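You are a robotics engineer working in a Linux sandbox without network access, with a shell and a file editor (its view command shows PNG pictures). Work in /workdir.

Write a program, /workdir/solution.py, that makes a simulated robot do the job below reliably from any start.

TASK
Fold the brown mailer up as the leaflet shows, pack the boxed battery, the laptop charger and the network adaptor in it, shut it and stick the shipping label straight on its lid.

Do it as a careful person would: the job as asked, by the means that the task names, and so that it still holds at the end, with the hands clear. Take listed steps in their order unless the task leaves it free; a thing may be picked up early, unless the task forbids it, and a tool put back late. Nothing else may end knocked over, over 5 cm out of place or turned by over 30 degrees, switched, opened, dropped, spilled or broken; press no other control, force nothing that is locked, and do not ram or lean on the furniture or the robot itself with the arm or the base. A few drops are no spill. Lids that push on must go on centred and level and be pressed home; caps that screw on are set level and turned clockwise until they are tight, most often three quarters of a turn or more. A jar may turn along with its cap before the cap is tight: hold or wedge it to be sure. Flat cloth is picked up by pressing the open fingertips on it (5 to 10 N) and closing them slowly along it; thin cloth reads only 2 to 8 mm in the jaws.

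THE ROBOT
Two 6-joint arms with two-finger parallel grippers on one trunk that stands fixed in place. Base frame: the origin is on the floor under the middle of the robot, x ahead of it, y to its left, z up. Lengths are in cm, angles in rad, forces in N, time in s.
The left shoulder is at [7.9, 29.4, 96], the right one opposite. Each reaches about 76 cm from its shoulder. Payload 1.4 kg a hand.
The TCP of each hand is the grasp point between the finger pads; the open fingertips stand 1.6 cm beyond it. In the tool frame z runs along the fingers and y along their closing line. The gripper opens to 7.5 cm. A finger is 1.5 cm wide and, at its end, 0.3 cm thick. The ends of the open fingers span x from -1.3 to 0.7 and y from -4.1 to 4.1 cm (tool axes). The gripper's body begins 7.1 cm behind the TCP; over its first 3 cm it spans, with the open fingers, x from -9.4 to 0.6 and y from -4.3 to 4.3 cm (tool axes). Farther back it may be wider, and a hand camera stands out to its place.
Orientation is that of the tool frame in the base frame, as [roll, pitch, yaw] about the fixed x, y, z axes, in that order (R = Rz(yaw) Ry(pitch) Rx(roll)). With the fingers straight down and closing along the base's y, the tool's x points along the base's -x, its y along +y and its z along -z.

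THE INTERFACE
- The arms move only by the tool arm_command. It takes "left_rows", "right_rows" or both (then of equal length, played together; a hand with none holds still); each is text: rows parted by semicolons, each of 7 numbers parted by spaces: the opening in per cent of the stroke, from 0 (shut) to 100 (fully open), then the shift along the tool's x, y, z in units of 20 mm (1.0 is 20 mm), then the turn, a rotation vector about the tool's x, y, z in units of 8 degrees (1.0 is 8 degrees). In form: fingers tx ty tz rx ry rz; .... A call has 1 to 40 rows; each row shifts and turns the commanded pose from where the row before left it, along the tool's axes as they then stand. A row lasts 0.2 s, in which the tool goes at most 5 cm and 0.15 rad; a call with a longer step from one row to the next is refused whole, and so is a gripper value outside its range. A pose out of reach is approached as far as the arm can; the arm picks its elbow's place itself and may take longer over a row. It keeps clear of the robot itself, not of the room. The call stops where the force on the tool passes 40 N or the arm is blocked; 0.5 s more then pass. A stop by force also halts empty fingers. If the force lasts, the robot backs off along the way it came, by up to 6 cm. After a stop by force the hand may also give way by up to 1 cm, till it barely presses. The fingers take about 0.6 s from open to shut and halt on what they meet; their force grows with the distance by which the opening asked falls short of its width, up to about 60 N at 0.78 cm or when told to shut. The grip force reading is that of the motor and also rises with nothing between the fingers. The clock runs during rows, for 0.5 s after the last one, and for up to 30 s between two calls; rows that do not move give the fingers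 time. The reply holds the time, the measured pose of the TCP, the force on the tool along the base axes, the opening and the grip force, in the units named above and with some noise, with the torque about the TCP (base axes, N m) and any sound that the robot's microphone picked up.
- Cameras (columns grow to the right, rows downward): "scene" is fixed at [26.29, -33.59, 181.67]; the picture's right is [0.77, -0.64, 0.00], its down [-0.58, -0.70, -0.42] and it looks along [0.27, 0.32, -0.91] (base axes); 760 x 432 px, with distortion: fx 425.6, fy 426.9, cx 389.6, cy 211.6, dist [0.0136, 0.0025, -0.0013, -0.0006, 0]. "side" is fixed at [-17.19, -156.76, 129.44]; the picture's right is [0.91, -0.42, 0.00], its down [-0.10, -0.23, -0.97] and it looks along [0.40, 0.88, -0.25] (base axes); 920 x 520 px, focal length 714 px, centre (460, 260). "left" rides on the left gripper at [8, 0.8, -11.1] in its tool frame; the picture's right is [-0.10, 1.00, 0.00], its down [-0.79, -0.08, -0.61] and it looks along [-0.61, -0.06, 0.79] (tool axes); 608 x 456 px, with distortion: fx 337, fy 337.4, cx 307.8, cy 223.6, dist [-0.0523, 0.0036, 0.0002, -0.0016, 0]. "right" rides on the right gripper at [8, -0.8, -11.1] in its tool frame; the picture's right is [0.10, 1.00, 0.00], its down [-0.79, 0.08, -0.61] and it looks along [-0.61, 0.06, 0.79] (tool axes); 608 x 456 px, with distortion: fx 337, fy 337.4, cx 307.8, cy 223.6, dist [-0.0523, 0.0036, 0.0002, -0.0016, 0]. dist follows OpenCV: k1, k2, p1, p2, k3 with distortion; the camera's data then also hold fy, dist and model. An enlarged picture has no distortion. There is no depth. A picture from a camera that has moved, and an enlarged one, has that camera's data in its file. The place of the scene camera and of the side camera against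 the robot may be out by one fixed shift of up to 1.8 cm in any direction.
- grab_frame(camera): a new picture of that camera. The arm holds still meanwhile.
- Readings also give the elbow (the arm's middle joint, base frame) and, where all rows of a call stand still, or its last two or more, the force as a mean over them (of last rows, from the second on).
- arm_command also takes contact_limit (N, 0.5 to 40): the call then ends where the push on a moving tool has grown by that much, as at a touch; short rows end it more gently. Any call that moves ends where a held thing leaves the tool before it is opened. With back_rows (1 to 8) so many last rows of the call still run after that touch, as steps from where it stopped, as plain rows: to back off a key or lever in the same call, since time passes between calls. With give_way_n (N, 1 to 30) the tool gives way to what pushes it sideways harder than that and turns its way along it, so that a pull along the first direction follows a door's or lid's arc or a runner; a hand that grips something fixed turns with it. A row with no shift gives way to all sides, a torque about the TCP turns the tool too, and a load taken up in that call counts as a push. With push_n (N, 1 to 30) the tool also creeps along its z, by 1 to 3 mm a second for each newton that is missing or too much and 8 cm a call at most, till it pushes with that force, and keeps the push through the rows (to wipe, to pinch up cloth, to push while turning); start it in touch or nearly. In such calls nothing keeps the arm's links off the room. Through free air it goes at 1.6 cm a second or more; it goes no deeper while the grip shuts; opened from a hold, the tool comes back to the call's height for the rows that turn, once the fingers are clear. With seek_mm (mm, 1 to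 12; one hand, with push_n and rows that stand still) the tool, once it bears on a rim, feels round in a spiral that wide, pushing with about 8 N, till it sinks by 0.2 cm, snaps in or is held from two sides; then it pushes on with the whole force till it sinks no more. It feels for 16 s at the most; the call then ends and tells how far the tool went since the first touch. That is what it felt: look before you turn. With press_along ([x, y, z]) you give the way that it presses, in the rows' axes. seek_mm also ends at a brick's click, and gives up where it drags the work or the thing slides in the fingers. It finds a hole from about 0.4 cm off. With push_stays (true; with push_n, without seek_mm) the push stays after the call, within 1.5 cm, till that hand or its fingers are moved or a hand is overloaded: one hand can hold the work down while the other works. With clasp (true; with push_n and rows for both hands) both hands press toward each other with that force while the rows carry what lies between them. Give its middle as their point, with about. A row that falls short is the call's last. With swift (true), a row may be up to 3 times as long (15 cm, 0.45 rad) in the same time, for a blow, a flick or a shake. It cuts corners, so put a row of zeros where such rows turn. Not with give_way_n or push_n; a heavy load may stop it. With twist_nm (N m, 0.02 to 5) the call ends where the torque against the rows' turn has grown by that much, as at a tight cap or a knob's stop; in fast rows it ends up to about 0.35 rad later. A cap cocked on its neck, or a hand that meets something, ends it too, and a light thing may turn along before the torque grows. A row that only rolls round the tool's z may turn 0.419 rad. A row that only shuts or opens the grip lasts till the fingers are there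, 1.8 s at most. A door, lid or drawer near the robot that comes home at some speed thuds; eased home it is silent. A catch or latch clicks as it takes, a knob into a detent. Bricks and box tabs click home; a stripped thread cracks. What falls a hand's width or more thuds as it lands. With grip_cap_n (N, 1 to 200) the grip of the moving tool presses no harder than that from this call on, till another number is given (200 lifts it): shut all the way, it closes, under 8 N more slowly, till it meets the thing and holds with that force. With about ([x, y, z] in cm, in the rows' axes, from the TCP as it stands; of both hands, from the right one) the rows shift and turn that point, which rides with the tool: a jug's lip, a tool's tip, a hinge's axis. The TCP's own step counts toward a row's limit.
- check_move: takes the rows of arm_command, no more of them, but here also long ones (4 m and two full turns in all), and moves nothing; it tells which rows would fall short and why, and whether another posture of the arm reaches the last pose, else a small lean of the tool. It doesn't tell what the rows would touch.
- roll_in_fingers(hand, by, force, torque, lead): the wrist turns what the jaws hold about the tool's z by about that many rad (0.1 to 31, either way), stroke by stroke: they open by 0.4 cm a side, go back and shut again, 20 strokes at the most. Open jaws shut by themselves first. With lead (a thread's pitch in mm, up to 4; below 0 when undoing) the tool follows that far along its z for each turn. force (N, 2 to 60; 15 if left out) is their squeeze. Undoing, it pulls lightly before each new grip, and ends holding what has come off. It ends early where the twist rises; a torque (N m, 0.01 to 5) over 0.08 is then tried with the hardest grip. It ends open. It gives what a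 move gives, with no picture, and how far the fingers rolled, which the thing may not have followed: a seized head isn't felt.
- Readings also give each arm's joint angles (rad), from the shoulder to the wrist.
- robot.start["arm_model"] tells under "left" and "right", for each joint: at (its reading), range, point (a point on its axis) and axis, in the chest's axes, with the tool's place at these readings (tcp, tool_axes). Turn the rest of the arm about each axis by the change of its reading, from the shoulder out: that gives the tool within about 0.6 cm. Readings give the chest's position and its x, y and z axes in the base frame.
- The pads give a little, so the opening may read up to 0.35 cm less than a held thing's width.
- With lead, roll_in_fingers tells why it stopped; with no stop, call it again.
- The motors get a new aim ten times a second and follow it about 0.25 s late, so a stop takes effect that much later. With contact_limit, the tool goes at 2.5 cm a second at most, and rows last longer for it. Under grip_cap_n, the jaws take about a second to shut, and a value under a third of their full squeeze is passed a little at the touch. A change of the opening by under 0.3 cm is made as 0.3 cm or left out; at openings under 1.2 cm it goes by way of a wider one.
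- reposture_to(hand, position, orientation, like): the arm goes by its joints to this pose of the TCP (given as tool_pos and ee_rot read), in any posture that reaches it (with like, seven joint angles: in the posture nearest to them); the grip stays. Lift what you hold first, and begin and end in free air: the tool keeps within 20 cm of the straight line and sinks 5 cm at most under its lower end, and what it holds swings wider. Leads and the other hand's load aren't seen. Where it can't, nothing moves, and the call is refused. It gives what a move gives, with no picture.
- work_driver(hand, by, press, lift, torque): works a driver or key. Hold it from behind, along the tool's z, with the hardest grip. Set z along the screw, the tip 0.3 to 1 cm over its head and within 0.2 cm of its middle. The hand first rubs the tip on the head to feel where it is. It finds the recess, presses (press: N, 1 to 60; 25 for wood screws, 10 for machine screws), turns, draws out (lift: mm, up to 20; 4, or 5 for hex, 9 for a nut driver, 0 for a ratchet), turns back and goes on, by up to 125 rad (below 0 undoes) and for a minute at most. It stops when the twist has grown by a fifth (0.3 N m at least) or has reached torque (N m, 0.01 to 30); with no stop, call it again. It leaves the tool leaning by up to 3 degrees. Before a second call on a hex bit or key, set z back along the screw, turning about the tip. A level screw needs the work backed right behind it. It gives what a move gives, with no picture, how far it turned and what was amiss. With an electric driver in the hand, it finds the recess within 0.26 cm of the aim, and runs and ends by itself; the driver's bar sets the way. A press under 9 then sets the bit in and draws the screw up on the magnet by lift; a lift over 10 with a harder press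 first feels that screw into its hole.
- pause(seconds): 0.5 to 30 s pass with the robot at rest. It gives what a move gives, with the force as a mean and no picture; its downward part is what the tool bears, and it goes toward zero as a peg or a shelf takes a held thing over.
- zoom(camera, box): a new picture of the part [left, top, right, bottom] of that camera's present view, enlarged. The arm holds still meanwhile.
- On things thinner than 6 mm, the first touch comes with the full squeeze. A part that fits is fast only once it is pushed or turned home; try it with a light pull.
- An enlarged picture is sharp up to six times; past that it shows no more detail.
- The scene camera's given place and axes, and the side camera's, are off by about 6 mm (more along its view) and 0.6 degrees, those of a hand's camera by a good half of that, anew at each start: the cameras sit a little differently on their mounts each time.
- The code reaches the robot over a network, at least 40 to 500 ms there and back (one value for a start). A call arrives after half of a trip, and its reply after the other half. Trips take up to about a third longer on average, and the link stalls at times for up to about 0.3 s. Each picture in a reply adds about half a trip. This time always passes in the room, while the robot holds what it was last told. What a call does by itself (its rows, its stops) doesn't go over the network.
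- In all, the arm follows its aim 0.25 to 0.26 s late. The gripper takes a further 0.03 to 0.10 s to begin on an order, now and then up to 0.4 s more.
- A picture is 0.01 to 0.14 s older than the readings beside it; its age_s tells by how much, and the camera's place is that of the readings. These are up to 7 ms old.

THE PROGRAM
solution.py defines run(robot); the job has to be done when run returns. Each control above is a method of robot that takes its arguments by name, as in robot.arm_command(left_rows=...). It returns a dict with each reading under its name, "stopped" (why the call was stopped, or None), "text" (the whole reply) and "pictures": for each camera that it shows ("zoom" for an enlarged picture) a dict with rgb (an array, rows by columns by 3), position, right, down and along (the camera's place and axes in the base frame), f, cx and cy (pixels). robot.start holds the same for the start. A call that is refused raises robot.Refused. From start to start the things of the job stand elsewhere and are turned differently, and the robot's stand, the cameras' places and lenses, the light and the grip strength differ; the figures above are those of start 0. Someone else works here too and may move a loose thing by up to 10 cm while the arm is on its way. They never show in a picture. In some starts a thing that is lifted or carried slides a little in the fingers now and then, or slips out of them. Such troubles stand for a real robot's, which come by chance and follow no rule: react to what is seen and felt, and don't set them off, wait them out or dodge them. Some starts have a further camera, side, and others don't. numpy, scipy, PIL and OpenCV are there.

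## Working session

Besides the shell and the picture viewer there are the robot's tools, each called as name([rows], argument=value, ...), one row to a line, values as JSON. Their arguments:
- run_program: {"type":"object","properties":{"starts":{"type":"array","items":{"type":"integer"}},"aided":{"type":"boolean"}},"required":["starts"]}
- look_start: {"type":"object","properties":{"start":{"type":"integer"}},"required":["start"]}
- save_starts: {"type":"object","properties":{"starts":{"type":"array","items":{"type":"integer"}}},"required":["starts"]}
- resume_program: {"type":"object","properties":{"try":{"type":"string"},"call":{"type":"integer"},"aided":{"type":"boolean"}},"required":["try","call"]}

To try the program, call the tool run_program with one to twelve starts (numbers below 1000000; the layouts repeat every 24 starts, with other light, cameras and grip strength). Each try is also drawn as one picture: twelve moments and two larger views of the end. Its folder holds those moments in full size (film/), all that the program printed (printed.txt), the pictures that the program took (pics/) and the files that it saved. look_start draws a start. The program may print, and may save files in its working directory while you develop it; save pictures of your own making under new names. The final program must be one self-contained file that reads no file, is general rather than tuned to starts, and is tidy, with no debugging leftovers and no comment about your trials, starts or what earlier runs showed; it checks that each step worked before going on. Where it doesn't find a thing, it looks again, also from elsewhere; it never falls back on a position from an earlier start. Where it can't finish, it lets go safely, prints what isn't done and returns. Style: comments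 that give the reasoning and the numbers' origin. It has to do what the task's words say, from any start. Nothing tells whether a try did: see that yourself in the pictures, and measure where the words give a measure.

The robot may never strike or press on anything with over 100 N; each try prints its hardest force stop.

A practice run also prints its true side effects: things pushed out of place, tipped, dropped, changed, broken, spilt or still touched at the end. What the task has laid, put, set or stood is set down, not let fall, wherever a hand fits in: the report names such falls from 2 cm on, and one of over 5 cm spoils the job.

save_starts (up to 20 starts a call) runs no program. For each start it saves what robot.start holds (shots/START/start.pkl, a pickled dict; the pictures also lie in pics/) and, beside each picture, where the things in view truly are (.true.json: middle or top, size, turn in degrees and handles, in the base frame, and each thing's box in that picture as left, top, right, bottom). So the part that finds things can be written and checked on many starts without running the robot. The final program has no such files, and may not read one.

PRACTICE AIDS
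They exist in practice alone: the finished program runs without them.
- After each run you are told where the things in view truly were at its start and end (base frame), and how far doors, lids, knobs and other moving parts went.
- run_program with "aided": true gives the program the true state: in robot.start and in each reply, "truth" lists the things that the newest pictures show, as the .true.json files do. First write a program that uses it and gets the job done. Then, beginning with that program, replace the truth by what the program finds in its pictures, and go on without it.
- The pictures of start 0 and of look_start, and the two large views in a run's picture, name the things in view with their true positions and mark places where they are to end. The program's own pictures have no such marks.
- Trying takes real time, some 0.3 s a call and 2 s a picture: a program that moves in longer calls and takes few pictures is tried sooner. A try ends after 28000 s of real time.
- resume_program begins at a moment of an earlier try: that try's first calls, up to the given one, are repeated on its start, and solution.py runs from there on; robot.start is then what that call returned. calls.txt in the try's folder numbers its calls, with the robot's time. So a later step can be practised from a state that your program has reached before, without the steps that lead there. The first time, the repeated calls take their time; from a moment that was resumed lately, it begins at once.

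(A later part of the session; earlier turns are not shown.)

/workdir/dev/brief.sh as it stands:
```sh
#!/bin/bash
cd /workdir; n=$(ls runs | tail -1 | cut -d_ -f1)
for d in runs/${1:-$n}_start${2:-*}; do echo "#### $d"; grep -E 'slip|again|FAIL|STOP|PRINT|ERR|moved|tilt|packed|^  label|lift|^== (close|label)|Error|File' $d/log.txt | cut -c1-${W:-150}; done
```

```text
truly, at the start (base frame, cm): brown mailer middle [38.1, -4.1, 74.1], turned -88.0 degrees; boxed battery middle [35.9, 37.7, 74.8], turned -99.0 degrees; brown mailer inside top [38.5, -4.1, 74.3], turned -88.0 degrees; laptop charger middle [62.1, 20.1, 75.1], turned -177.0 degrees; network adaptor middle [30.4, -34.3, 74.8], turned -54.0 degrees; shipping label middle [62.1, -24.1, 81.5], turned -93.0 degrees; brown mailer left front ear middle [29.2, 7.7, 74.1], turned to -0.0 degrees (shut 90.0, open 0.0); brown mailer left outer wall middle [37.5, 9.9, 74.1], turned to -0.0 degrees (shut 90.0, open 0.0); brown mailer left wall top middle [37.4, 13.9, 74.1], turned to 0.0 degrees (shut 90.0, open 0.0); brown mailer left inner wall middle [37.2, 17.8, 74.1], turned to 0.0 degrees (shut 90.0, open 0.0); brown mailer front wall middle [29.6, -4.4, 74.1], turned to -0.0 degrees (shut 90.0, open 0.0); brown mailer left back ear middle [46.0, 8.4, 74.1], turned to 0.0 degrees (shut 90.0, open 0.0); brown mailer right front ear middle [30.2, -16.6, 74.1], turned to -0.0 degrees (shut 90.0, open 0.0); brown mailer right outer wall middle [38.7, -18.1, 74.1], turned to -0.0 degrees (shut 90.0, open 0.0); brown mailer right wall top middle [38.9, -22.1, 74.1], turned to 0.0 degrees (shut 90.0, open 0.0); brown mailer back wall middle [46.7, -3.7, 74.1], turned to -0.0 degrees (shut 90.0, open 0.0)
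truly, at the end (base frame, cm): brown mailer middle [36.0, 0.7, 74.1], turned -89.0 degrees; boxed battery middle [36.0, 1.1, 75.1], turned 91.0 degrees; brown mailer inside top [36.4, 0.7, 74.3], turned -89.0 degrees; laptop charger middle [35.7, 3.1, 77.1], turned 90.0 degrees; network adaptor middle [36.0, -4.6, 76.8], turned 1.0 degrees; shipping label middle [35.5, -0.9, 81.4], turned -88.0 degrees; brown mailer left wall top middle [35.7, 10.7, 81.4], turned to 93.9 degrees (shut 90.0, open 0.0); brown mailer right wall top middle [36.2, -9.3, 81.5], turned to 89.6 degrees (shut 90.0, open 0.0); brown mailer left front ear middle [33.0, 10.7, 77.7], turned to 89.4 degrees (shut 90.0, open 0.0); brown mailer left outer wall middle [35.7, 11.1, 77.8], turned to 89.6 degrees (shut 90.0, open 0.0); brown mailer right front ear middle [33.5, -9.4, 77.7], turned to 89.4 degrees (shut 90.0, open 0.0); brown mailer left lid wing middle [36.0, 10.0, 78.6], turned to 89.2 degrees (shut 90.0, open 0.0); brown mailer left inner wall middle [35.8, 10.3, 77.8], turned to 85.5 degrees (shut 90.0, open 0.0); brown mailer right outer wall middle [36.2, -9.6, 77.8], turned to 89.6 degrees (shut 90.0, open 0.0); brown mailer left back ear middle [38.4, 10.8, 77.6], turned to 89.4 degrees (shut 90.0, open 0.0); brown mailer right inner wall middle [36.2, -8.9, 77.9], turned to 89.9 degrees (shut 90.0, open 0.0)
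truly, parts that move: brown mailer left front ear turns from 90 (shut) to 0 (open) degrees: -0 at the start, -6.8 to 154 on the way, 89.4 at the end; brown mailer left outer wall turns from 90 (shut) to 0 (open) degrees: -0 at the start, -0 to 90.4 on the way, 89.6 at the end; brown mailer left wall top turns from 90 (shut) to 0 (open) degrees: 0 at the start, 0 to 94.5 on the way, 93.9 at the end; brown mailer left inner wall turns from 90 (shut) to 0 (open) degrees: 0 at the start, 0 to 110.7 on the way, 85.5 at the end; brown mailer front wall turns from 90 (shut) to 0 (open) degrees: -0 at the start, -1.3 to 139.8 on the way, 89.3 at the end; brown mailer left back ear turns from 90 (shut) to 0 (open) degrees: 0 at the start, -30.7 to 143.9 on the way, 89.4 at the end; brown mailer right front ear turns from 90 (shut) to 0 (open) degrees: -0 at the start, -6.8 to 149 on the way, 89.4 at the end; brown mailer right outer wall turns from 90 (shut) to 0 (open) degrees: -0 at the start, -0.1 to 90.3 on the way, 89.6 at the end

start 12: the program ran to its end; ended at 2003 s after 915 calls; force stops 0; side effects: none; picture: runs/144_start12/film.png
truly, at the start (base frame, cm): brown mailer middle [52.2, 8.5, 74.1], turned 109.0 degrees; boxed battery middle [66.7, 27.1, 74.8], turned -3.0 degrees; brown mailer inside top [51.8, 8.4, 74.3], turned 109.0 degrees; laptop charger middle [49.6, 35.5, 75.1], turned 153.0 degrees; network adaptor middle [38.6, -50.2, 74.8], turned 136.0 degrees; shipping label middle [66.3, -35.6, 81.5], turned -115.0 degrees; brown mailer right lid wing middle [32.4, 14.2, 74.1], turned to 0.0 degrees (shut 90.0, open 0.0); brown mailer right back ear middle [40.3, 17.2, 74.1], turned to 0.0 degrees (shut 90.0, open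 0.0); brown mailer right outer wall middle [47.6, 21.7, 74.1], turned to -0.0 degrees (shut 90.0, open 0.0); brown mailer right wall top middle [46.3, 25.5, 74.1], turned to 0.0 degrees (shut 90.0, open 0.0); brown mailer right inner wall middle [45.0, 29.2, 74.1], turned to 0.0 degrees (shut 90.0, open 0.0); brown mailer lid middle [36.2, 2.9, 74.1], turned to -0.0 degrees (shut 90.0, open 0.0); brown mailer back wall middle [44.1, 5.7, 74.1], turned to -0.0 degrees (shut 90.0, open 0.0); brown mailer tuck flap middle [28.7, 0.3, 74.1], turned to -0.0 degrees (shut 90.0, open 0.0); brown mailer right front ear middle [56.1, 22.8, 74.1], turned to -0.0 degrees (shut 90.0, open 0.0); brown mailer front wall middle [60.3, 11.4, 74.1], turned to -0.0 degrees (shut 90.0, open 0.0)
truly, at the end (base frame, cm): brown mailer middle [39.6, 0.0, 74.1], turned -88.0 degrees; boxed battery middle [40.1, 0.0, 75.1], turned -87.0 degrees; brown mailer inside top [40.0, 0.0, 74.3], turned -88.0 degrees; laptop charger middle [40.1, 2.3, 77.1], turned 92.0 degrees; network adaptor middle [40.9, -5.5, 76.8], turned -177.0 degrees; shipping label middle [39.3, -1.4, 81.4], turned -87.0 degrees; brown mailer left wall top middle [39.3, 10.0, 81.4], turned to 91.2 degrees (shut 90.0, open 0.0); brown mailer right wall top middle [39.9, -10.0, 81.5], turned to 90.2 degrees (shut 90.0, open 0.0); brown mailer left front ear middle [36.5, 9.9, 77.7], turned to 89.4 degrees (shut 90.0, open 0.0); brown mailer right front ear middle [37.1, -10.1, 77.7], turned to 89.4 degrees (shut 90.0, open 0.0); brown mailer left outer wall middle [39.3, 10.4, 77.8], turned to 89.6 degrees (shut 90.0, open 0.0); brown mailer left inner wall middle [39.3, 9.6, 77.9], turned to 88.3 degrees (shut 90.0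, open 0.0); brown mailer right outer wall middle [39.9, -10.3, 77.8], turned to 89.6 degrees (shut 90.0, open 0.0); brown mailer left lid wing middle [39.6, 9.2, 78.6], turned to 89.2 degrees (shut 90.0, open 0.0); brown mailer right inner wall middle [39.9, -9.6, 77.9], turned to 89.2 degrees (shut 90.0, open 0.0); brown mailer right lid wing middle [40.2, -9.2, 78.6], turned to 89.2 degrees (shut 90.0, open 0.0)
truly, parts that move: brown mailer right lid wing turns from 90 (shut) to 0 (open) degrees: 0 at the start, -1.1 to 118.6 on the way, 89.2 at the end; brown mailer right back ear turns from 90 (shut) to 0 (open) degrees: 0 at the start, -28.9 to 133.7 on the way, 89.4 at the end; brown mailer right outer wall turns from 90 (shut) to 0 (open) degrees: -0 at the start, -0.1 to 90.3 on the way, 89.6 at the end; brown mailer right wall top turns from 90 (shut) to 0 (open) degrees: 0 at the start, -0.4 to 91.6 on the way, 90.2 at the end; brown mailer right inner wall turns from 90 (shut) to 0 (open) degrees: 0 at the start, 0 to 110.8 on the way, 89.2 at the end; brown mailer lid turns from 90 (shut) to 0 (open) degrees: -0 at the start, -40.1 to 91.5 on the way, 91.5 at the end; brown mailer back wall turns from 90 (shut) to 0 (open) degrees: -0 at the start, -0 to 148.9 on the way, 91 at the end; brown mailer tuck flap turns from 90 (shut) to 0 (open) degrees: -0 at the start, -3.1 to 136 on the way, 88.2 at the end

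start 14: the program ran to its end; ended at 576 s after 270 calls; force stops 0; side effects: none; picture: runs/144_start14/film.png
truly, at the start (base frame, cm): brown mailer middle [47.6, 2.0, 74.1], turned -120.0 degrees; boxed battery middle [52.0, 40.3, 74.8], turned 109.0 degrees; brown mailer inside top [47.9, 1.8, 74.3], turned -120.0 degrees; laptop charger middle [31.2, 43.1, 75.1], turned 69.0 degrees; network adaptor middle [36.7, -32.8, 74.8], turned -91.0 degrees; shipping label middle [56.2, -30.5, 81.5], turned -108.0 degrees; brown mailer right front ear middle [34.3, -4.4, 74.1], turned to -0.0 degrees (shut 90.0, open 0.0); brown mailer right wall top middle [38.7, -13.7, 74.1], turned to 0.0 degrees (shut 90.0, open 0.0); brown mailer right outer wall middle [40.7, -10.2, 74.1], turned to -0.0 degrees (shut 90.0, open 0.0); brown mailer right inner wall middle [36.8, -17.0, 74.1], turned to 0.0 degrees (shut 90.0, open 0.0); brown mailer left front ear middle [46.3, 16.7, 74.1], turned to -0.0 degrees (shut 90.0, open 0.0); brown mailer front wall middle [40.2, 6.2, 74.1], turned to -0.0 degrees (shut 90.0, open 0.0); brown mailer right back ear middle [48.9, -12.7, 74.1], turned to 0.0 degrees (shut 90.0, open 0.0); brown mailer left outer wall middle [54.5, 14.1, 74.1], turned to -0.0 degrees (shut 90.0, open 0.0); brown mailer left wall top middle [56.5, 17.6, 74.1], turned to 0.0 degrees (shut 90.0, open 0.0); brown mailer left inner wall middle [58.4, 21.0, 74.1], turned to 0.0 degrees (shut 90.0, open 0.0)
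truly, at the end (base frame, cm): brown mailer middle [43.0, -2.2, 75.5], turned -77.0 degrees; boxed battery middle [52.0, 40.3, 74.8], turned 109.0 degrees; brown mailer inside top [43.5, -2.1, 75.6], turned -77.0 degrees; laptop charger middle [31.2, 43.1, 75.1], turned 69.0 degrees; network adaptor middle [36.7, -32.8, 74.8], turned -91.0 degrees; shipping label middle [56.2, -30.5, 81.5], turned -108.0 degrees; brown mailer left inner wall middle [38.1, 19.1, 75.6], turned to -0.1 degrees (shut 90.0, open 0.0); brown mailer right front ear middle [37.9, -15.8, 77.8], turned to 0.0 degrees (shut 90.0, open 0.0); brown mailer left wall top middle [39.0, 15.4, 75.6], turned to -0.1 degrees (shut 90.0, open 0.0); brown mailer right inner wall middle [48.0, -23.5, 75.6], turned to -0.1 degrees (shut 90.0, open 0.0); brown mailer right wall top middle [47.1, -19.7, 75.6], turned to -0.1 degrees (shut 90.0, open 0.0); brown mailer left front ear middle [32.4, 7.9, 77.8], turned to 0.0 degrees (shut 90.0, open 0.0); brown mailer left outer wall middle [39.9, 11.5, 75.5], turned to 0.3 degrees (shut 90.0, open 0.0); brown mailer right outer wall middle [46.2, -15.8, 75.5], turned to 0.3 degrees (shut 90.0, open 0.0); brown mailer front wall middle [35.1, -4.0, 77.9], turned to 0.4 degrees (shut 90.0, open 0.0); label feeder middle [60.5, -31.9, 77.7], turned -108.0 degrees
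truly, parts that move: brown mailer right front ear turns from 90 (shut) to 0 (open) degrees: -0 at the start, -0.1 to 0.1 on the way, 0 at the end; brown mailer right wall top turns from 90 (shut) to 0 (open) degrees: 0 at the start, -0.1 to 0 on the way, -0.1 at the end; brown mailer right outer wall turns from 90 (shut) to 0 (open) degrees: -0 at the start, -0 to 2.9 on the way, 0.3 at the end; brown mailer right inner wall turns from 90 (shut) to 0 (open) degrees: 0 at the start, -0.1 to 0 on the way, -0.1 at the end; brown mailer left front ear turns from 90 (shut) to 0 (open) degrees: -0 at the start, -0.1 to 0.1 on the way, 0 at the end; brown mailer front wall turns from 90 (shut) to 0 (open) degrees: -0 at the start, -0.6 to 10 on the way, 0.4 at the end; brown mailer right back ear turns from 90 (shut) to 0 (open) degrees: 0 at the start, 0 to 0.1 on the way, 0 at the end; brown mailer left outer wall turns from 90 (shut) to 0 (open) degrees: -0 at the start, -0 to 6.4 on the way, 0.3 at the end

start 15: the program ran to its end; ended at 1289 s after 558 calls; force stops 0; side effects: sp box lid is still touched; sp box right dust is still touched; picture: runs/144_start15/film.png
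truly, at the start (base frame, cm): brown mailer middle [50.8, 15.6, 74.1], turned 54.0 degrees; boxed battery middle [54.6, 46.0, 74.8], turned 23.0 degrees; brown mailer inside top [50.4, 15.9, 74.3], turned 54.0 degrees; laptop charger middle [36.5, 45.6, 75.1], turned -72.0 degrees; network adaptor middle [31.9, -27.8, 74.8], turned 62.0 degrees; shipping label middle [45.5, -30.5, 81.5], turned -97.0 degrees; brown mailer lid middle [37.0, 25.5, 74.1], turned to -0.0 degrees (shut 90.0, open 0.0); brown mailer left lid wing middle [30.2, 15.7, 74.1], turned to 0.0 degrees (shut 90.0, open 0.0); brown mailer tuck flap middle [30.4, 30.1, 74.1], turned to -0.0 degrees (shut 90.0, open 0.0); brown mailer back wall middle [43.8, 20.6, 74.1], turned to -0.0 degrees (shut 90.0, open 0.0); brown mailer left back ear middle [36.9, 10.6, 74.1], turned to 0.0 degrees (shut 90.0, open 0.0); brown mailer left inner wall middle [38.0, -2.2, 74.1], turned to 0.0 degrees (shut 90.0, open 0.0); brown mailer left wall top middle [40.3, 1.0, 74.1], turned to 0.0 degrees (shut 90.0, open 0.0); brown mailer right lid wing middle [44.0, 35.1, 74.1], turned to 0.0 degrees (shut 90.0, open 0.0); brown mailer left outer wall middle [42.6, 4.2, 74.1], turned to -0.0 degrees (shut 90.0, open 0.0); brown mailer right back ear middle [51.0, 30.4, 74.1], turned to 0.0 degrees (shut 90.0, open 0.0)
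truly, at the end (base frame, cm): brown mailer middle [36.6, -0.5, 74.2], turned -97.0 degrees; boxed battery middle [47.3, 51.5, 74.8], turned 134.0 degrees; brown mailer inside top [37.0, -0.6, 74.3], turned -97.0 degrees; laptop charger middle [36.5, 45.6, 75.1], turned -72.0 degrees; network adaptor middle [31.9, -37.7, 74.8], turned 0.0 degrees; shipping label middle [46.2, -35.3, 81.5], turned -80.0 degrees; brown mailer right lid wing middle [42.0, -13.2, 85.9], turned to -0.4 degrees (shut 90.0, open 0.0); brown mailer lid middle [43.5, -1.5, 86.0], turned to 5.1 degrees (shut 90.0, open 0.0); brown mailer right back ear middle [41.1, -13.3, 77.5], turned to -11.9 degrees (shut 90.0, open 0.0); brown mailer tuck flap middle [44.4, -1.6, 94.0], turned to 0.1 degrees (shut 90.0, open 0.0); brown mailer back wall middle [42.2, -1.3, 77.8], turned to 78.4 degrees (shut 90.0, open 0.0); brown mailer right outer wall middle [34.9, -14.4, 74.2], turned to 0.6 degrees (shut 90.0, open 0.0); brown mailer right front ear middle [29.7, -11.9, 77.6], turned to -1.0 degrees (shut 90.0, open 0.0); brown mailer right wall top middle [34.4, -18.4, 74.2], turned to -0.0 degrees (shut 90.0, open 0.0); brown mailer front wall middle [31.2, 0.1, 77.8], turned to 81.0 degrees (shut 90.0, open 0.0); brown mailer right inner wall middle [33.9, -22.2, 74.2], turned to 0.0 degrees (shut 90.0, open 0.0)
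truly, parts that move: brown mailer lid turns from 90 (shut) to 0 (open) degrees: -0 at the start, -1.9 to 9.1 on the way, 5.1 at the end; brown mailer left lid wing turns from 90 (shut) to 0 (open) degrees: 0 at the start, -0.1 to 0.1 on the way, 0.1 at the end; brown mailer tuck flap turns from 90 (shut) to 0 (open) degrees: -0 at the start, -0 to 0.1 on the way, 0.1 at the end; brown mailer back wall turns from 90 (shut) to 0 (open) degrees: -0 at the start, -0 to 149.1 on the way, 78.4 at the end; brown mailer left back ear turns from 90 (shut) to 0 (open) degrees: 0 at the start, -29.5 to 42.7 on the way, 22.4 at the end; brown mailer left inner wall turns from 90 (shut) to 0 (open) degrees: 0 at the start, 0 to 0.5 on the way, 0.2 at the end; brown mailer left wall top turns from 90 (shut) to 0 (open) degrees: 0 at the start, -0.5 to 0 on the way, -0 at the end; brown mailer right lid wing turns from 90 (shut) to 0 (open) degrees: 0 at the start, -0.4 to 2.8 on the way, -0.4 at the end

start 16: the program ran to its end; ended at 2112 s after 937 calls; force stops 0; side effects: none; picture: runs/144_start16/film.png
truly, at the start (base frame, cm): brown mailer middle [39.0, -3.7, 74.1], turned -78.0 degrees; boxed battery middle [58.6, 26.4, 74.8], turned 80.0 degrees; brown mailer inside top [39.4, -3.6, 74.3], turned -78.0 degrees; laptop charger middle [44.9, 33.5, 75.1], turned 121.0 degrees; network adaptor middle [53.8, -23.3, 74.8], turned -92.0 degrees; shipping label middle [43.2, -46.2, 81.5], turned -65.0 degrees; brown mailer left front ear middle [28.3, 6.5, 74.1], turned to -0.0 degrees (shut 90.0, open 0.0); brown mailer left outer wall middle [36.2, 10.0, 74.1], turned to -0.0 degrees (shut 90.0, open 0.0); brown mailer left wall top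 middle [35.3, 13.9, 74.1], turned to 0.0 degrees (shut 90.0, open 0.0); brown mailer left inner wall middle [34.5, 17.7, 74.1], turned to 0.0 degrees (shut 90.0, open 0.0); brown mailer left back ear middle [44.8, 9.9, 74.1], turned to 0.0 degrees (shut 90.0, open 0.0); brown mailer front wall middle [30.7, -5.4, 74.1], turned to -0.0 degrees (shut 90.0, open 0.0); brown mailer right front ear middle [33.3, -17.3, 74.1], turned to -0.0 degrees (shut 90.0, open 0.0); brown mailer back wall middle [47.4, -1.9, 74.1], turned to -0.0 degrees (shut 90.0, open 0.0); brown mailer right outer wall middle [41.9, -17.4, 74.1], turned to -0.0 degrees (shut 90.0, open 0.0); brown mailer left lid wing middle [53.1, 11.4, 74.1], turned to 0.0 degrees (shut 90.0, open 0.0)
truly, at the end (base frame, cm): brown mailer middle [34.6, -5.2, 74.1], turned -81.0 degrees; boxed battery middle [34.8, -5.2, 75.1], turned -82.0 degrees; brown mailer inside top [35.0, -5.2, 74.3], turned -81.0 degrees; laptop charger middle [34.6, -2.8, 77.1], turned 97.0 degrees; network adaptor middle [36.5, -10.6, 76.8], turned 10.0 degrees; shipping label middle [34.3, -6.6, 81.4], turned -81.0 degrees; brown mailer right wall top middle [36.1, -15.1, 81.4], turned to 90.8 degrees (shut 90.0, open 0.0); brown mailer right front ear middle [33.4, -15.5, 77.7], turned to 89.4 degrees (shut 90.0, open 0.0); brown mailer right outer wall middle [36.2, -15.5, 77.8], turned to 89.6 degrees (shut 90.0, open 0.0); label feeder middle [47.3, -44.3, 77.7], turned -65.0 degrees; brown mailer right lid wing middle [36.3, -14.3, 78.6], turned to 89.2 degrees (shut 90.0, open 0.0); brown mailer right inner wall middle [36.1, -14.7, 77.9], turned to 88.7 degrees (shut 90.0, open 0.0); brown mailer right back ear middle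 [38.8, -14.7, 77.6], turned to 89.4 degrees (shut 90.0, open 0.0); brown mailer lid middle [34.7, -5.2, 81.2], turned to 91.4 degrees (shut 90.0, open 0.0); brown mailer front wall middle [29.7, -5.9, 77.8], turned to 89.3 degrees (shut 90.0, open 0.0); brown mailer tuck flap middle [30.0, -5.9, 77.7], turned to 88.3 degrees (shut 90.0, open 0.0)
truly, parts that move: brown mailer left front ear turns from 90 (shut) to 0 (open) degrees: -0 at the start, -8.1 to 148.8 on the way, 89.4 at the end; brown mailer left outer wall turns from 90 (shut) to 0 (open) degrees: -0 at the start, -0.1 to 90.3 on the way, 89.6 at the end; brown mailer left wall top turns from 90 (shut) to 0 (open) degrees: 0 at the start, -0.4 to 91.3 on the way, 90.4 at the end; brown mailer left inner wall turns from 90 (shut) to 0 (open) degrees: 0 at the start, 0 to 111.7 on the way, 89 at the end; brown mailer left back ear turns from 90 (shut) to 0 (open) degrees: 0 at the start, -29.1 to 138.7 on the way, 89.4 at the end; brown mailer front wall turns from 90 (shut) to 0 (open) degrees: -0 at the start, -0.9 to 140.4 on the way, 89.3 at the end; brown mailer right front ear turns from 90 (shut) to 0 (open) degrees: -0 at the start, -8.1 to 153.1 on the way, 89.4 at the end; brown mailer back wall turns from 90 (shut) to 0 (open) degrees: -0 at the start, -0 to 148.9 on the way, 91 at the end

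start 17: the program ran to its end; ended at 575 s after 291 calls; force stops 0; side effects: none; picture: runs/144_start17/film.png
truly, at the start (base frame, cm): brown mailer middle [46.3, 11.0, 74.1], turned -131.0 degrees; boxed battery middle [56.3, 42.3, 74.8], turned -80.0 degrees; brown mailer inside top [46.6, 10.7, 74.3], turned -131.0 degrees; laptop charger middle [40.1, 38.3, 75.1], turned 157.0 degrees; network adaptor middle [35.0, -16.1, 74.8], turned -124.0 degrees; shipping label middle [44.6, -29.2, 81.5], turned -65.0 degrees; brown mailer right inner wall middle [32.0, -5.5, 74.1], turned to 0.0 degrees (shut 90.0, open 0.0); brown mailer right wall top middle [34.5, -2.6, 74.1], turned to 0.0 degrees (shut 90.0, open 0.0); brown mailer right outer wall middle [37.1, 0.4, 74.1], turned to -0.0 degrees (shut 90.0, open 0.0); brown mailer right front ear middle [32.0, 7.3, 74.1], turned to -0.0 degrees (shut 90.0, open 0.0); brown mailer right back ear middle [44.7, -3.7, 74.1], turned to 0.0 degrees (shut 90.0, open 0.0); brown mailer right lid wing middle [51.2, -9.0, 74.1], turned to 0.0 degrees (shut 90.0, open 0.0); brown mailer front wall middle [39.9, 16.6, 74.1], turned to -0.0 degrees (shut 90.0, open 0.0); brown mailer back wall middle [52.8, 5.4, 74.1], turned to -0.0 degrees (shut 90.0, open 0.0); label feeder middle [48.6, -27.3, 77.7], turned -65.0 degrees; brown mailer lid middle [59.1, -0.2, 74.1], turned to -0.0 degrees (shut 90.0, open 0.0)
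truly, at the end (base frame, cm): brown mailer middle [41.3, 17.4, 74.2], turned -75.0 degrees; boxed battery middle [53.6, 54.4, 74.8], turned -179.0 degrees; brown mailer inside top [41.7, 17.5, 74.3], turned -75.0 degrees; laptop charger middle [33.0, 58.2, 75.1], turned -180.0 degrees; network adaptor middle [33.1, -20.5, 74.8], turned -134.0 degrees; shipping label middle [44.6, -29.2, 81.5], turned -65.0 degrees; brown mailer left inner wall middle [35.5, 38.5, 74.2], turned to 0.0 degrees (shut 90.0, open 0.0); brown mailer left front ear middle [30.0, 26.9, 74.2], turned to 0.0 degrees (shut 90.0, open 0.0); brown mailer left wall top middle [36.5, 34.7, 74.2], turned to -0.0 degrees (shut 90.0, open 0.0); brown mailer left outer wall middle [37.6, 30.9, 74.2], turned to -0.0 degrees (shut 90.0, open 0.0); label feeder middle [48.6, -27.3, 77.7], turned -65.0 degrees; brown mailer left back ear middle [46.2, 31.3, 74.2], turned to -0.0 degrees (shut 90.0, open 0.0); brown mailer front wall middle [33.1, 15.1, 74.2], turned to 0.0 degrees (shut 90.0, open 0.0); brown mailer left lid wing middle [54.4, 33.3, 74.2], turned to 0.0 degrees (shut 90.0, open 0.0); brown mailer back wall middle [49.6, 19.7, 74.2], turned to -0.0 degrees (shut 90.0, open 0.0); brown mailer right front ear middle [36.4, 3.5, 74.2], turned to 0.0 degrees (shut 90.0, open 0.0)
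truly, parts that move: brown mailer right inner wall turns from 90 (shut) to 0 (open) degrees: 0 at the start, 0 to 0 on the way, 0 at the end; brown mailer right wall top turns from 90 (shut) to 0 (open) degrees: 0 at the start, 0 to 0 on the way, 0 at the end; brown mailer right outer wall turns from 90 (shut) to 0 (open) degrees: -0 at the start, -0 to -0 on the way, 0 at the end; brown mailer right front ear turns from 90 (shut) to 0 (open) degrees: -0 at the start, -0 to -0 on the way, 0 at the end; brown mailer right back ear turns from 90 (shut) to 0 (open) degrees: 0 at the start, 0 to 0.2 on the way, 0 at the end; brown mailer right lid wing turns from 90 (shut) to 0 (open) degrees: 0 at the start, 0 to 0.1 on the way, 0 at the end; brown mailer front wall turns from 90 (shut) to 0 (open) degrees: -0 at the start, -0 to -0 on the way, 0 at the end; brown mailer back wall turns from 90 (shut) to 0 (open) degrees: -0 at the start, -0 to -0 on the way, -0 at the end

start 18: the program ran to its end; ended at 563 s after 226 calls; force stops 0; side effects: none; picture: runs/144_start18/film.png
truly, at the start (base frame, cm): brown mailer middle [46.4, -21.0, 74.1], turned -16.0 degrees; boxed battery middle [40.9, 26.0, 74.8], turned -12.0 degrees; brown mailer inside top [46.6, -20.6, 74.3], turned -16.0 degrees; laptop charger middle [30.1, 11.0, 75.1], turned 158.0 degrees; network adaptor middle [27.8, -36.9, 74.8], turned 95.0 degrees; shipping label middle [35.1, -38.5, 81.5], turned -115.0 degrees; brown mailer left lid wing middle [39.6, -1.6, 74.1], turned to 0.0 degrees (shut 90.0, open 0.0); brown mailer left back ear middle [37.0, -9.6, 74.1], turned to 0.0 degrees (shut 90.0, open 0.0); brown mailer left inner wall middle [25.4, -15.0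, 74.1], turned to 0.0 degrees (shut 90.0, open 0.0); brown mailer left wall top middle [29.1, -16.1, 74.1], turned to 0.0 degrees (shut 90.0, open 0.0); brown mailer left front ear middle [32.5, -25.7, 74.1], turned to -0.0 degrees (shut 90.0, open 0.0); label feeder middle [39.2, -40.4, 77.7], turned -115.0 degrees; brown mailer left outer wall middle [33.0, -17.2, 74.1], turned to -0.0 degrees (shut 90.0, open 0.0); brown mailer front wall middle [44.1, -29.2, 74.1], turned to -0.0 degrees (shut 90.0, open 0.0); brown mailer lid middle [51.0, -4.6, 74.1], turned to -0.0 degrees (shut 90.0, open 0.0); brown mailer tuck flap middle [53.2, 3.1, 74.1], turned to -0.0 degrees (shut 90.0, open 0.0)
truly, at the end (base frame, cm): brown mailer middle [29.0, -18.4, 74.2], turned -36.0 degrees; boxed battery middle [44.9, 44.1, 74.8], turned 0.0 degrees; brown mailer inside top [29.2, -18.1, 74.3], turned -36.0 degrees; laptop charger middle [27.5, 37.3, 75.1], turned -135.0 degrees; network adaptor middle [26.0, -37.9, 74.8], turned 82.0 degrees; shipping label middle [35.1, -38.5, 81.5], turned -115.0 degrees; label feeder middle [39.2, -40.4, 77.7], turned -115.0 degrees; brown mailer right front ear middle [33.8, -32.4, 74.2], turned to 0.0 degrees (shut 90.0, open 0.0); brown mailer front wall middle [23.9, -25.3, 74.2], turned to 0.0 degrees (shut 90.0, open 0.0); brown mailer right outer wall middle [40.2, -26.8, 74.2], turned to 0.0 degrees (shut 90.0, open 0.0); brown mailer right wall top middle [43.4, -29.1, 74.2], turned to 0.0 degrees (shut 90.0, open 0.0); brown mailer right inner wall middle [46.6, -31.5, 74.2], turned to -0.0 degrees (shut 90.0, open 0.0); brown mailer left front ear middle [14.2, -18.0, 74.2], turned to -0.0 degrees (shut 90.0, open 0.0);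 brown mailer right back ear middle [43.7, -18.9, 74.2], turned to -0.0 degrees (shut 90.0, open 0.0); brown mailer back wall middle [34.1, -11.6, 74.2], turned to -0.0 degrees (shut 90.0, open 0.0); brown mailer left outer wall middle [17.7, -10.1, 74.1], turned to -0.0 degrees (shut 90.0, open 0.0)
truly, parts that move: brown mailer left lid wing turns from 90 (shut) to 0 (open) degrees: 0 at the start, 0 to 0 on the way, 0 at the end; brown mailer left back ear turns from 90 (shut) to 0 (open) degrees: 0 at the start, 0 to 0 on the way, 0 at the end; brown mailer left inner wall turns from 90 (shut) to 0 (open) degrees: 0 at the start, 0 to 0 on the way, -0 at the end; brown mailer left wall top turns from 90 (shut) to 0 (open) degrees: 0 at the start, 0 to 0 on the way, -0 at the end; brown mailer left front ear turns from 90 (shut) to 0 (open) degrees: -0 at the start, -0 to -0 on the way, -0 at the end; brown mailer left outer wall turns from 90 (shut) to 0 (open) degrees: -0 at the start, -0 to -0 on the way, -0 at the end; brown mailer front wall turns from 90 (shut) to 0 (open) degrees: -0 at the start, -0 to -0 on the way, 0 at the end; brown mailer lid turns from 90 (shut) to 0 (open) degrees: -0 at the start, -0 to -0 on the way, 0 at the end

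start 19: the program ran to its end; ended at 1892 s after 889 calls; force stops 0; side effects: none; picture: runs/144_start19/film.png
truly, at the start (base frame, cm): brown mailer middle [49.2, 0.9, 74.1], turned 122.0 degrees; boxed battery middle [58.3, 30.8, 74.8], turned -99.0 degrees; brown mailer inside top [48.9, 0.6, 74.3], turned 122.0 degrees; laptop charger middle [48.2, 28.4, 75.1], turned 51.0 degrees; network adaptor middle [44.7, -29.5, 74.8], turned 129.0 degrees; shipping label middle [59.6, -40.6, 81.5], turned -73.0 degrees; brown mailer right inner wall middle [37.5, 19.3, 74.1], turned to 0.0 degrees (shut 90.0, open 0.0); brown mailer right wall top middle [39.6, 16.0, 74.1], turned to 0.0 degrees (shut 90.0, open 0.0); brown mailer left lid wing middle [41.3, -18.2, 74.1], turned to 0.0 degrees (shut 90.0, open 0.0); brown mailer right outer wall middle [41.7, 12.7, 74.1], turned to -0.0 degrees (shut 90.0, open 0.0); brown mailer tuck flap middle [28.1, -12.5, 74.1], turned to -0.0 degrees (shut 90.0, open 0.0); brown mailer right front ear middle [49.8, 15.6, 74.1], turned to -0.0 degrees (shut 90.0, open 0.0); label feeder middle [63.9, -39.3, 77.7], turned -73.0 degrees
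truly, at the end (base frame, cm): brown mailer middle [37.3, -0.6, 74.1], turned -90.0 degrees; boxed battery middle [37.1, 0.0, 75.1], turned 89.0 degrees; brown mailer inside top [37.7, -0.6, 74.3], turned -90.0 degrees; laptop charger middle [37.5, 1.9, 77.1], turned -91.0 degrees; network adaptor middle [38.6, -5.0, 76.8], turned 179.0 degrees; shipping label middle [59.6, -40.6, 81.5], turned -73.0 degrees; brown mailer right wall top middle [37.3, -10.6, 81.5], turned to 89.8 degrees (shut 90.0, open 0.0); brown mailer left wall top middle [37.4, 9.4, 81.4], turned to 90.7 degrees (shut 90.0, open 0.0); brown mailer right front ear middle [34.5, -10.6, 77.7], turned to 89.4 degrees (shut 90.0, open 0.0); brown mailer left front ear middle [34.6, 9.4, 77.7], turned to 89.4 degrees (shut 90.0, open 0.0); brown mailer right outer wall middle [37.3, -10.9, 77.8], turned to 89.6 degrees (shut 90.0, open 0.0); brown mailer left outer wall middle [37.4, 9.8, 77.8], turned to 89.6 degrees (shut 90.0, open 0.0); brown mailer right inner wall middle [37.3, -10.2, 77.9], turned to 89.7 degrees (shut 90.0, open 0.0); brown mailer right lid wing middle [37.6, -9.8, 78.6], turned to 89.2 degrees (shut 90.0, open 0.0); brown mailer left inner wall middle [37.4, 9.0, 77.9], turned to 88.8 degrees (shut 90.0, open 0.0); brown mailer left lid wing middle [37.6, 8.6, 78.6], turned to 89.2 degrees (shut 90.0, open 0.0)
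truly, parts that move: brown mailer right inner wall turns from 90 (shut) to 0 (open) degrees: 0 at the start, 0 to 110.5 on the way, 89.7 at the end; brown mailer right wall top turns from 90 (shut) to 0 (open) degrees: 0 at the start, 0 to 94.8 on the way, 89.8 at the end; brown mailer left lid wing turns from 90 (shut) to 0 (open) degrees: 0 at the start, -1 to 130.8 on the way, 89.2 at the end; brown mailer right outer wall turns from 90 (shut) to 0 (open) degrees: -0 at the start, -0 to 90.3 on the way, 89.6 at the end; brown mailer tuck flap turns from 90 (shut) to 0 (open) degrees: -0 at the start, -3.6 to 137.5 on the way, 88.2 at the end; brown mailer right front ear turns from 90 (shut) to 0 (open) degrees: -0 at the start, -9.6 to 152.5 on the way, 89.4 at the end; brown mailer lid turns from 90 (shut) to 0 (open) degrees: -0 at the start, -39.5 to 91.5 on the way, 91.5 at the end; brown mailer left back ear turns from 90 (shut) to 0 (open) degrees: 0 at the start, -29 to 144.8 on the way, 89.4 at the end

start 22: the program ran to its end; ended at 1152 s after 517 calls; force stops 1, the hardest at 65 N; side effects: sp box right side is still touched; sp box right inner is still touched; picture: runs/144_start22/film.png
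truly, at the start (base frame, cm): brown mailer middle [36.0, -4.2, 74.1], turned -111.0 degrees; boxed battery middle [33.9, 33.5, 74.8], turned -35.0 degrees; brown mailer inside top [36.4, -4.4, 74.3], turned -111.0 degrees; laptop charger middle [27.2, 18.0, 75.1], turned -158.0 degrees; network adaptor middle [30.6, -44.8, 74.8], turned -108.0 degrees; shipping label middle [47.5, -42.2, 81.5], turned -56.0 degrees; brown mailer left front ear middle [32.6, 10.1, 74.1], turned to -0.0 degrees (shut 90.0, open 0.0); brown mailer left outer wall middle [41.1, 8.9, 74.1], turned to -0.0 degrees (shut 90.0, open 0.0); brown mailer left wall top middle [42.5, 12.6, 74.1], turned to 0.0 degrees (shut 90.0, open 0.0); brown mailer front wall middle [28.1, -1.2, 74.1], turned to -0.0 degrees (shut 90.0, open 0.0); brown mailer left inner wall middle [43.9, 16.2, 74.1], turned to 0.0 degrees (shut 90.0, open 0.0); brown mailer right wall top middle [29.6, -21.0, 74.1], turned to 0.0 degrees (shut 90.0, open 0.0); brown mailer right inner wall middle [28.2, -24.6, 74.1], turned to 0.0 degrees (shut 90.0, open 0.0); brown mailer right outer wall middle [31.0, -17.3, 74.1], turned to -0.0 degrees (shut 90.0, open 0.0); brown mailer left back ear middle [48.2, 4.1, 74.1], turned to 0.0 degrees (shut 90.0, open 0.0); brown mailer right back ear middle [39.5, -18.6, 74.1], turned to 0.0 degrees (shut 90.0, open 0.0)
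truly, at the end (base frame, cm): brown mailer middle [20.9, -30.6, 89.4], turned -69.0 degrees; boxed battery middle [34.9, 46.0, 74.8], turned 0.0 degrees; brown mailer inside top [21.3, -30.5, 89.2], turned -69.0 degrees; laptop charger middle [51.1, 41.8, 75.1], turned -91.0 degrees; network adaptor middle [30.6, -44.8, 74.8], turned -108.0 degrees; shipping label middle [47.5, -42.2, 81.5], turned -56.0 degrees; brown mailer right outer wall middle [26.5, -37.5, 96.0], turned to 87.9 degrees (shut 90.0, open 0.0); brown mailer right wall top middle [28.6, -35.3, 98.3], turned to 65.9 degrees (shut 90.0, open 0.0); brown mailer right inner wall middle [26.2, -35.0, 95.6], turned to 84.9 degrees (shut 90.0, open 0.0); brown mailer right front ear middle [24.2, -37.1, 97.6], turned to 89.2 degrees (shut 90.0, open 0.0); brown mailer right back ear middle [28.4, -37.3, 93.9], turned to 89.2 degrees (shut 90.0, open 0.0); brown mailer right lid wing middle [35.6, -34.5, 98.2], turned to -0.3 degrees (shut 90.0, open 0.0); brown mailer front wall middle [19.3, -28.4, 94.9], turned to 88.8 degrees (shut 90.0, open 0.0); brown mailer back wall middle [26.8, -28.8, 88.3], turned to 88.6 degrees (shut 90.0, open 0.0); brown mailer lid middle [31.8, -24.4, 93.4], turned to 0.1 degrees (shut 90.0, open 0.0); brown mailer tuck flap middle [36.6, -20.1, 98.1], turned to -1.3 degrees (shut 90.0, open 0.0)
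truly, parts that move: brown mailer left front ear turns from 90 (shut) to 0 (open) degrees: -0 at the start, -6 to 135.5 on the way, 89.4 at the end; brown mailer left outer wall turns from 90 (shut) to 0 (open) degrees: -0 at the start, -0 to 90.3 on the way, 89.6 at the end; brown mailer left wall top turns from 90 (shut) to 0 (open) degrees: 0 at the start, -0.3 to 91.7 on the way, 90.6 at the end; brown mailer front wall turns from 90 (shut) to 0 (open) degrees: -0 at the start, -0.1 to 139 on the way, 88.8 at the end; brown mailer left inner wall turns from 90 (shut) to 0 (open) degrees: 0 at the start, 0 to 111.6 on the way, 88.9 at the end; brown mailer right wall top turns from 90 (shut) to 0 (open) degrees: 0 at the start, -0.4 to 92.3 on the way, 65.9 at the end; brown mailer right inner wall turns from 90 (shut) to 0 (open) degrees: 0 at the start, -0.3 to 110.5 on the way, 84.9 at the end; brown mailer right outer wall turns from 90 (shut) to 0 (open) degrees: -0 at the start, -0 to 90 on the way, 87.9 at the end
```

```bash
cd /workdir; W=130 dev/brief.sh 144 | cut -c1-130
```

```text
#### runs/144_start10
   slip
   slip
   slip
   again raise the front wall the front edge slips off the finger
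  see 121 tilt 16 T6/16 f27/1 b5 l2
  see 126 tilt 16 T6/16 f27/1 b5 l1
   STOP 456 stopped in row 1 (left hand): the force on the tool passed its limit at 42 N (the readings are from after the 
   again lock the left wall stopped in row 1 (left hand): the force on the tool passed its limit at 42 N (the readings are from af
  packed b [-0.4  0.2  1.1] y0 t0 c [-2.4 -0.1  3.1] y-1 t0 a [5.4 0.  2.8] y89 t0
== close n776 t1960 p137 cpu76 37.3 0.0 -89 
     lift 8 6 -2.3
  label [ 1.6 -0.5  7.4] 1.0 3 [7.2 7.6]
== label n821 t2087 p144 cpu78 37.2 0.0 -89 
#### runs/144_start12
   again a finger has come down on the battery
  see 160 moved 1.7 1.8 -2.0 
  see 174 moved -2.0 0.7 -18.3 
  see 187 moved -4.5 -0.8 -27.5 
  see 201 moved -4.2 -0.3 -26.2 
  see 215 moved -0.6 -1.5 -10.1 
  see 229 moved 0.3 1.9 -18.1 
  see 243 moved 0.7 1.1 -4.7 
  packed b [0.1 0.6 1.1] y1 t0 c [-2.2  0.7  3.1] y0 t0 a [5.7 1.1 2.8] y-89 t0
  see 742 moved 0.1 1.8 0.4 tilt 2 
== close n870 t1892 p175 cpu91 39.5 -0.3 -89 
     lift 8 6 -0.5
     lift 14 6 -5.5
  label [ 1.4 -0.3  7.4] 1.0 3 [7.2 7.6]
== label n915 t2002 p182 cpu94 39.7 -0.3 -88 
#### runs/144_start14
  see 88 moved 0.3 0.7 -7.1 
   slip
   slip
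   slip
   again raise the front wall the front edge slips off the finger
  see 122 moved 0.1 0.8 4.4 T-0 f3 b1 l-4
   slip
   slip
   slip
   again raise the front wall the front edge slips off the finger
  see 161 moved 0.8 1.0 5.8 T-0 f6/-0 b-2 l0
   slip
   slip
   slip
   again raise the front wall the front edge slips off the finger
  see 211 moved 0.3 0.6 3.5 T2 f3 b0 l-0
  see 230 moved 0.0 1.4 0.9 
   slip
   slip
   slip
   again raise the front wall the front edge slips off the finger
  see 261 moved 0.3 0.5 4.4 tilt 16 T8/16 f22/0 b6/16 l1
  see 270 tilt 16 T15 f8/0 b14 l-1
FAIL walls Trouble('could not raise the front wall')
#### runs/144_start15
   again stopped in row 8 (left hand): the held thing left the tool; the commanded pose is now the measured one
  see 132 moved 11.3 2.2 45.9 
  see 161 moved 10.3 -3.3 29.8 
  see 177 moved 3.5 -2.1 7.8 
  see 191 moved -0.5 1.6 2.6 
   slip
   slip
   slip
   again raise the front wall the front edge slips off the finger
  see 226 tilt 3 T-1 f13/-1 b-1 l-2
  see 235 tilt 3 T-4/3 f22/-1 b-5/3 l-0
  see 403 moved 0.5 0.5 7.2 lbe34/12
  see 454 moved 0.7 0.2 7.7 lbe34/16
  see 505 moved 0.7 0.2 7.2 lbe34/20
  see 556 moved 0.7 0.2 6.4 lbe31/22
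FAIL ears Trouble('could not fold in the left back ear')
#### runs/144_start16
  see 107 moved 0.4 -0.2 6.3 
   slip
   slip
   slip
   again raise the front wall the front edge slips off the finger
   slip
   slip
   slip
   again raise the front wall the front edge slips off the finger
  see 186 tilt 15 T9/15 f21/16 b7/-0 l2
  see 195 tilt 15 T8/15 f24/16 b6/-0 l2
  packed b [-0.1 -0.   1.1] y-1 t0 c [-2.6 -0.1  3.1] y0 t0 a [5.3 0.4 2.8] y-89 t0
  see 788 moved -0.6 -0.8 -5.8 fl65/86 rw90
  see 820 moved 1.3 0.7 -3.7 l8 fl65/123 lw52
  see 823 moved -0.1 -1.2 0.4 fl65/126
== close n893 t2007 p157 cpu97 35.2 -5.0 -82 
     lift 8 6 -0.6
     lift 14 6 -2.0
  label [ 1.3 -0.5  7.4] 0.0 2 [7.2 7.6]
== label n936 t2112 p164 cpu100 35.0 -5.1 -82 
#### runs/144_start17
  see 137 moved 5.6 1.7 -17.1 
  see 151 moved 4.0 1.9 -14.5 
  see 165 moved 2.5 2.0 -11.8 
  see 179 moved 1.6 1.9 -9.9 
  see 193 moved 1.5 1.6 -8.9 
  see 207 moved 1.6 1.4 -8.1 
  see 221 moved 1.6 1.3 -7.7 
  see 235 moved 1.6 1.3 -7.7 
  see 249 moved 1.6 1.3 -7.6 
  see 263 moved 1.4 1.2 -7.5 
  see 277 moved 1.4 1.2 -7.5 
  see 291 moved 1.4 1.2 -7.3 
FAIL walls Trouble('could not make room for the hands')
#### runs/144_start18
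  see 135 moved 20.4 -7.3 66.3 
FAIL walls Trouble('could not make room for the hands')
#### runs/144_start19
  see 106 moved -1.1 0.2 -19.8 
  see 119 moved 0.4 -0.9 -26.1 
  see 133 moved -0.2 0.7 -18.7 
  see 147 moved 1.0 1.2 -2.2 
   slip
   slip
   slip
   again raise the front wall the front edge slips off the finger
  see 184 tilt 16 T14 f11/1 b14/-0 l-2
  see 193 tilt 16 T16 f7/1 b17/-0 l-2
  see 207 tilt 16 b16/-0
   again pack the charger stopped in row 3 (left hand): the held thing left the tool; the commanded pose is now the measured one
  packed b [-0.6 -0.2  1.1] y-1 t0 c [-2.5  0.3  3.1] y-1 t0 a [4.5 1.4 2.8] y89 t0
  see 748 moved 0.2 1.8 -0.1 tilt 2 
  see 804 ERR -0.6 0.2 -1.8 fl86/80 rw90/73
== close n877 t1888 p157 cpu89 37.5 0.1 -91 
   again the right hand can't reach its work
   again the right hand can't reach its work
   again the right hand can't reach its work
   again the right hand can't reach its work
  label [40.  22.3  7.5] 17.0 0 [7.5 7.6]
FAIL label Trouble('could not take the label')
#### runs/144_start2
  see 126 moved -1.8 -0.4 -0.7 
  see 392 moved -1.0 -0.8 0.3 b78 ro44
  packed b [-0.4  0.2  1.1] y0 t0 c [-2.7  0.1  3.1] y0 t0 a [4.4 0.1 2.8] y-90 t0
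  see 625 moved -0.6 1.4 0.9 
== close n755 t1626 p151 cpu66 36.5 0.4 -86 
     lift 8 6 -7.4
   again the label is not in the hand
     lift 8 6 -10.5
   again the label is not in the hand
     lift 8 6 -9.4
   again the label is not in the hand
     lift 8 6 -8.3
   again the label is not in the hand
  label [34.1 26.5  7.5] 11.0 0 [7.5 7.6]
FAIL label Trouble('could not take the label')
#### runs/144_start22
  see 82 moved -1.4 -0.8 0.2 
   slip
   slip
   slip
   again raise the front wall the front edge slips off the finger
  see 117 moved -0.3 0.8 -4.3 tilt 8 T-3/8 f32/0 b-2 l-1
  see 126 tilt 8 T-3/8 f32/0 b-3 l-1
  see 398 moved -1.1 -0.5 0.5 b79 ro43
  see 482 ERR 0.7 0.0 -0.5 f91
   STOP 501 stopped in row 1 (right hand): the force on the tool passed its limit at 65 N (the readings are from after the
   again lock the right wall stopped in row 1 (right hand): the force on the tool passed its limit at 65 N (the readings are from 
  see 516 moved 21.0 -4.6 -19.8 ERR -8.6 17.2 -47.3 tilt 52 T0/52 f90 b100/89 l0 ro43/88 rt-0/66 ri-0/85
   again look the mailer does not look as it should
  see 517 moved 7.9 -1.4 -24.1 ERR -4.4 10.2 -71.5 tilt 52 T-0/52 f74/89 b85 l-1 ro43/88 rt-0/66 ri-0/85
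FAIL ends Trouble('the mailer does not look as it should')
#### runs/144_start8
  see 104 moved -1.2 -0.4 -4.7 
   slip
   slip
   slip
   again raise the front wall the front edge slips off the finger
   slip
   slip
   slip
   again raise the front wall the front edge slips off the finger
   slip
   slip
   slip
   again raise the front wall the front edge slips off the finger
   slip
   slip
   slip
   again raise the front wall the front edge slips off the finger
  see 283 tilt 3 T-6/3 f22/3 b-7/0 l1
  see 292 tilt 3 T-7/3 f23/3 b-7/0 l0
FAIL walls Trouble('could not raise the front wall')
#### runs/144_start9
  see 92 moved -3.8 -1.6 -6.8 
   slip
   slip
   slip
   again raise the front wall the front edge slips off the finger
   slip
   slip
   slip
   again raise the front wall the front edge slips off the finger
   slip
   slip
   slip
   again raise the front wall the front edge slips off the finger
   slip
   slip
   slip
   again raise the front wall the front edge slips off the finger
FAIL walls Trouble('could not raise the front wall')
```

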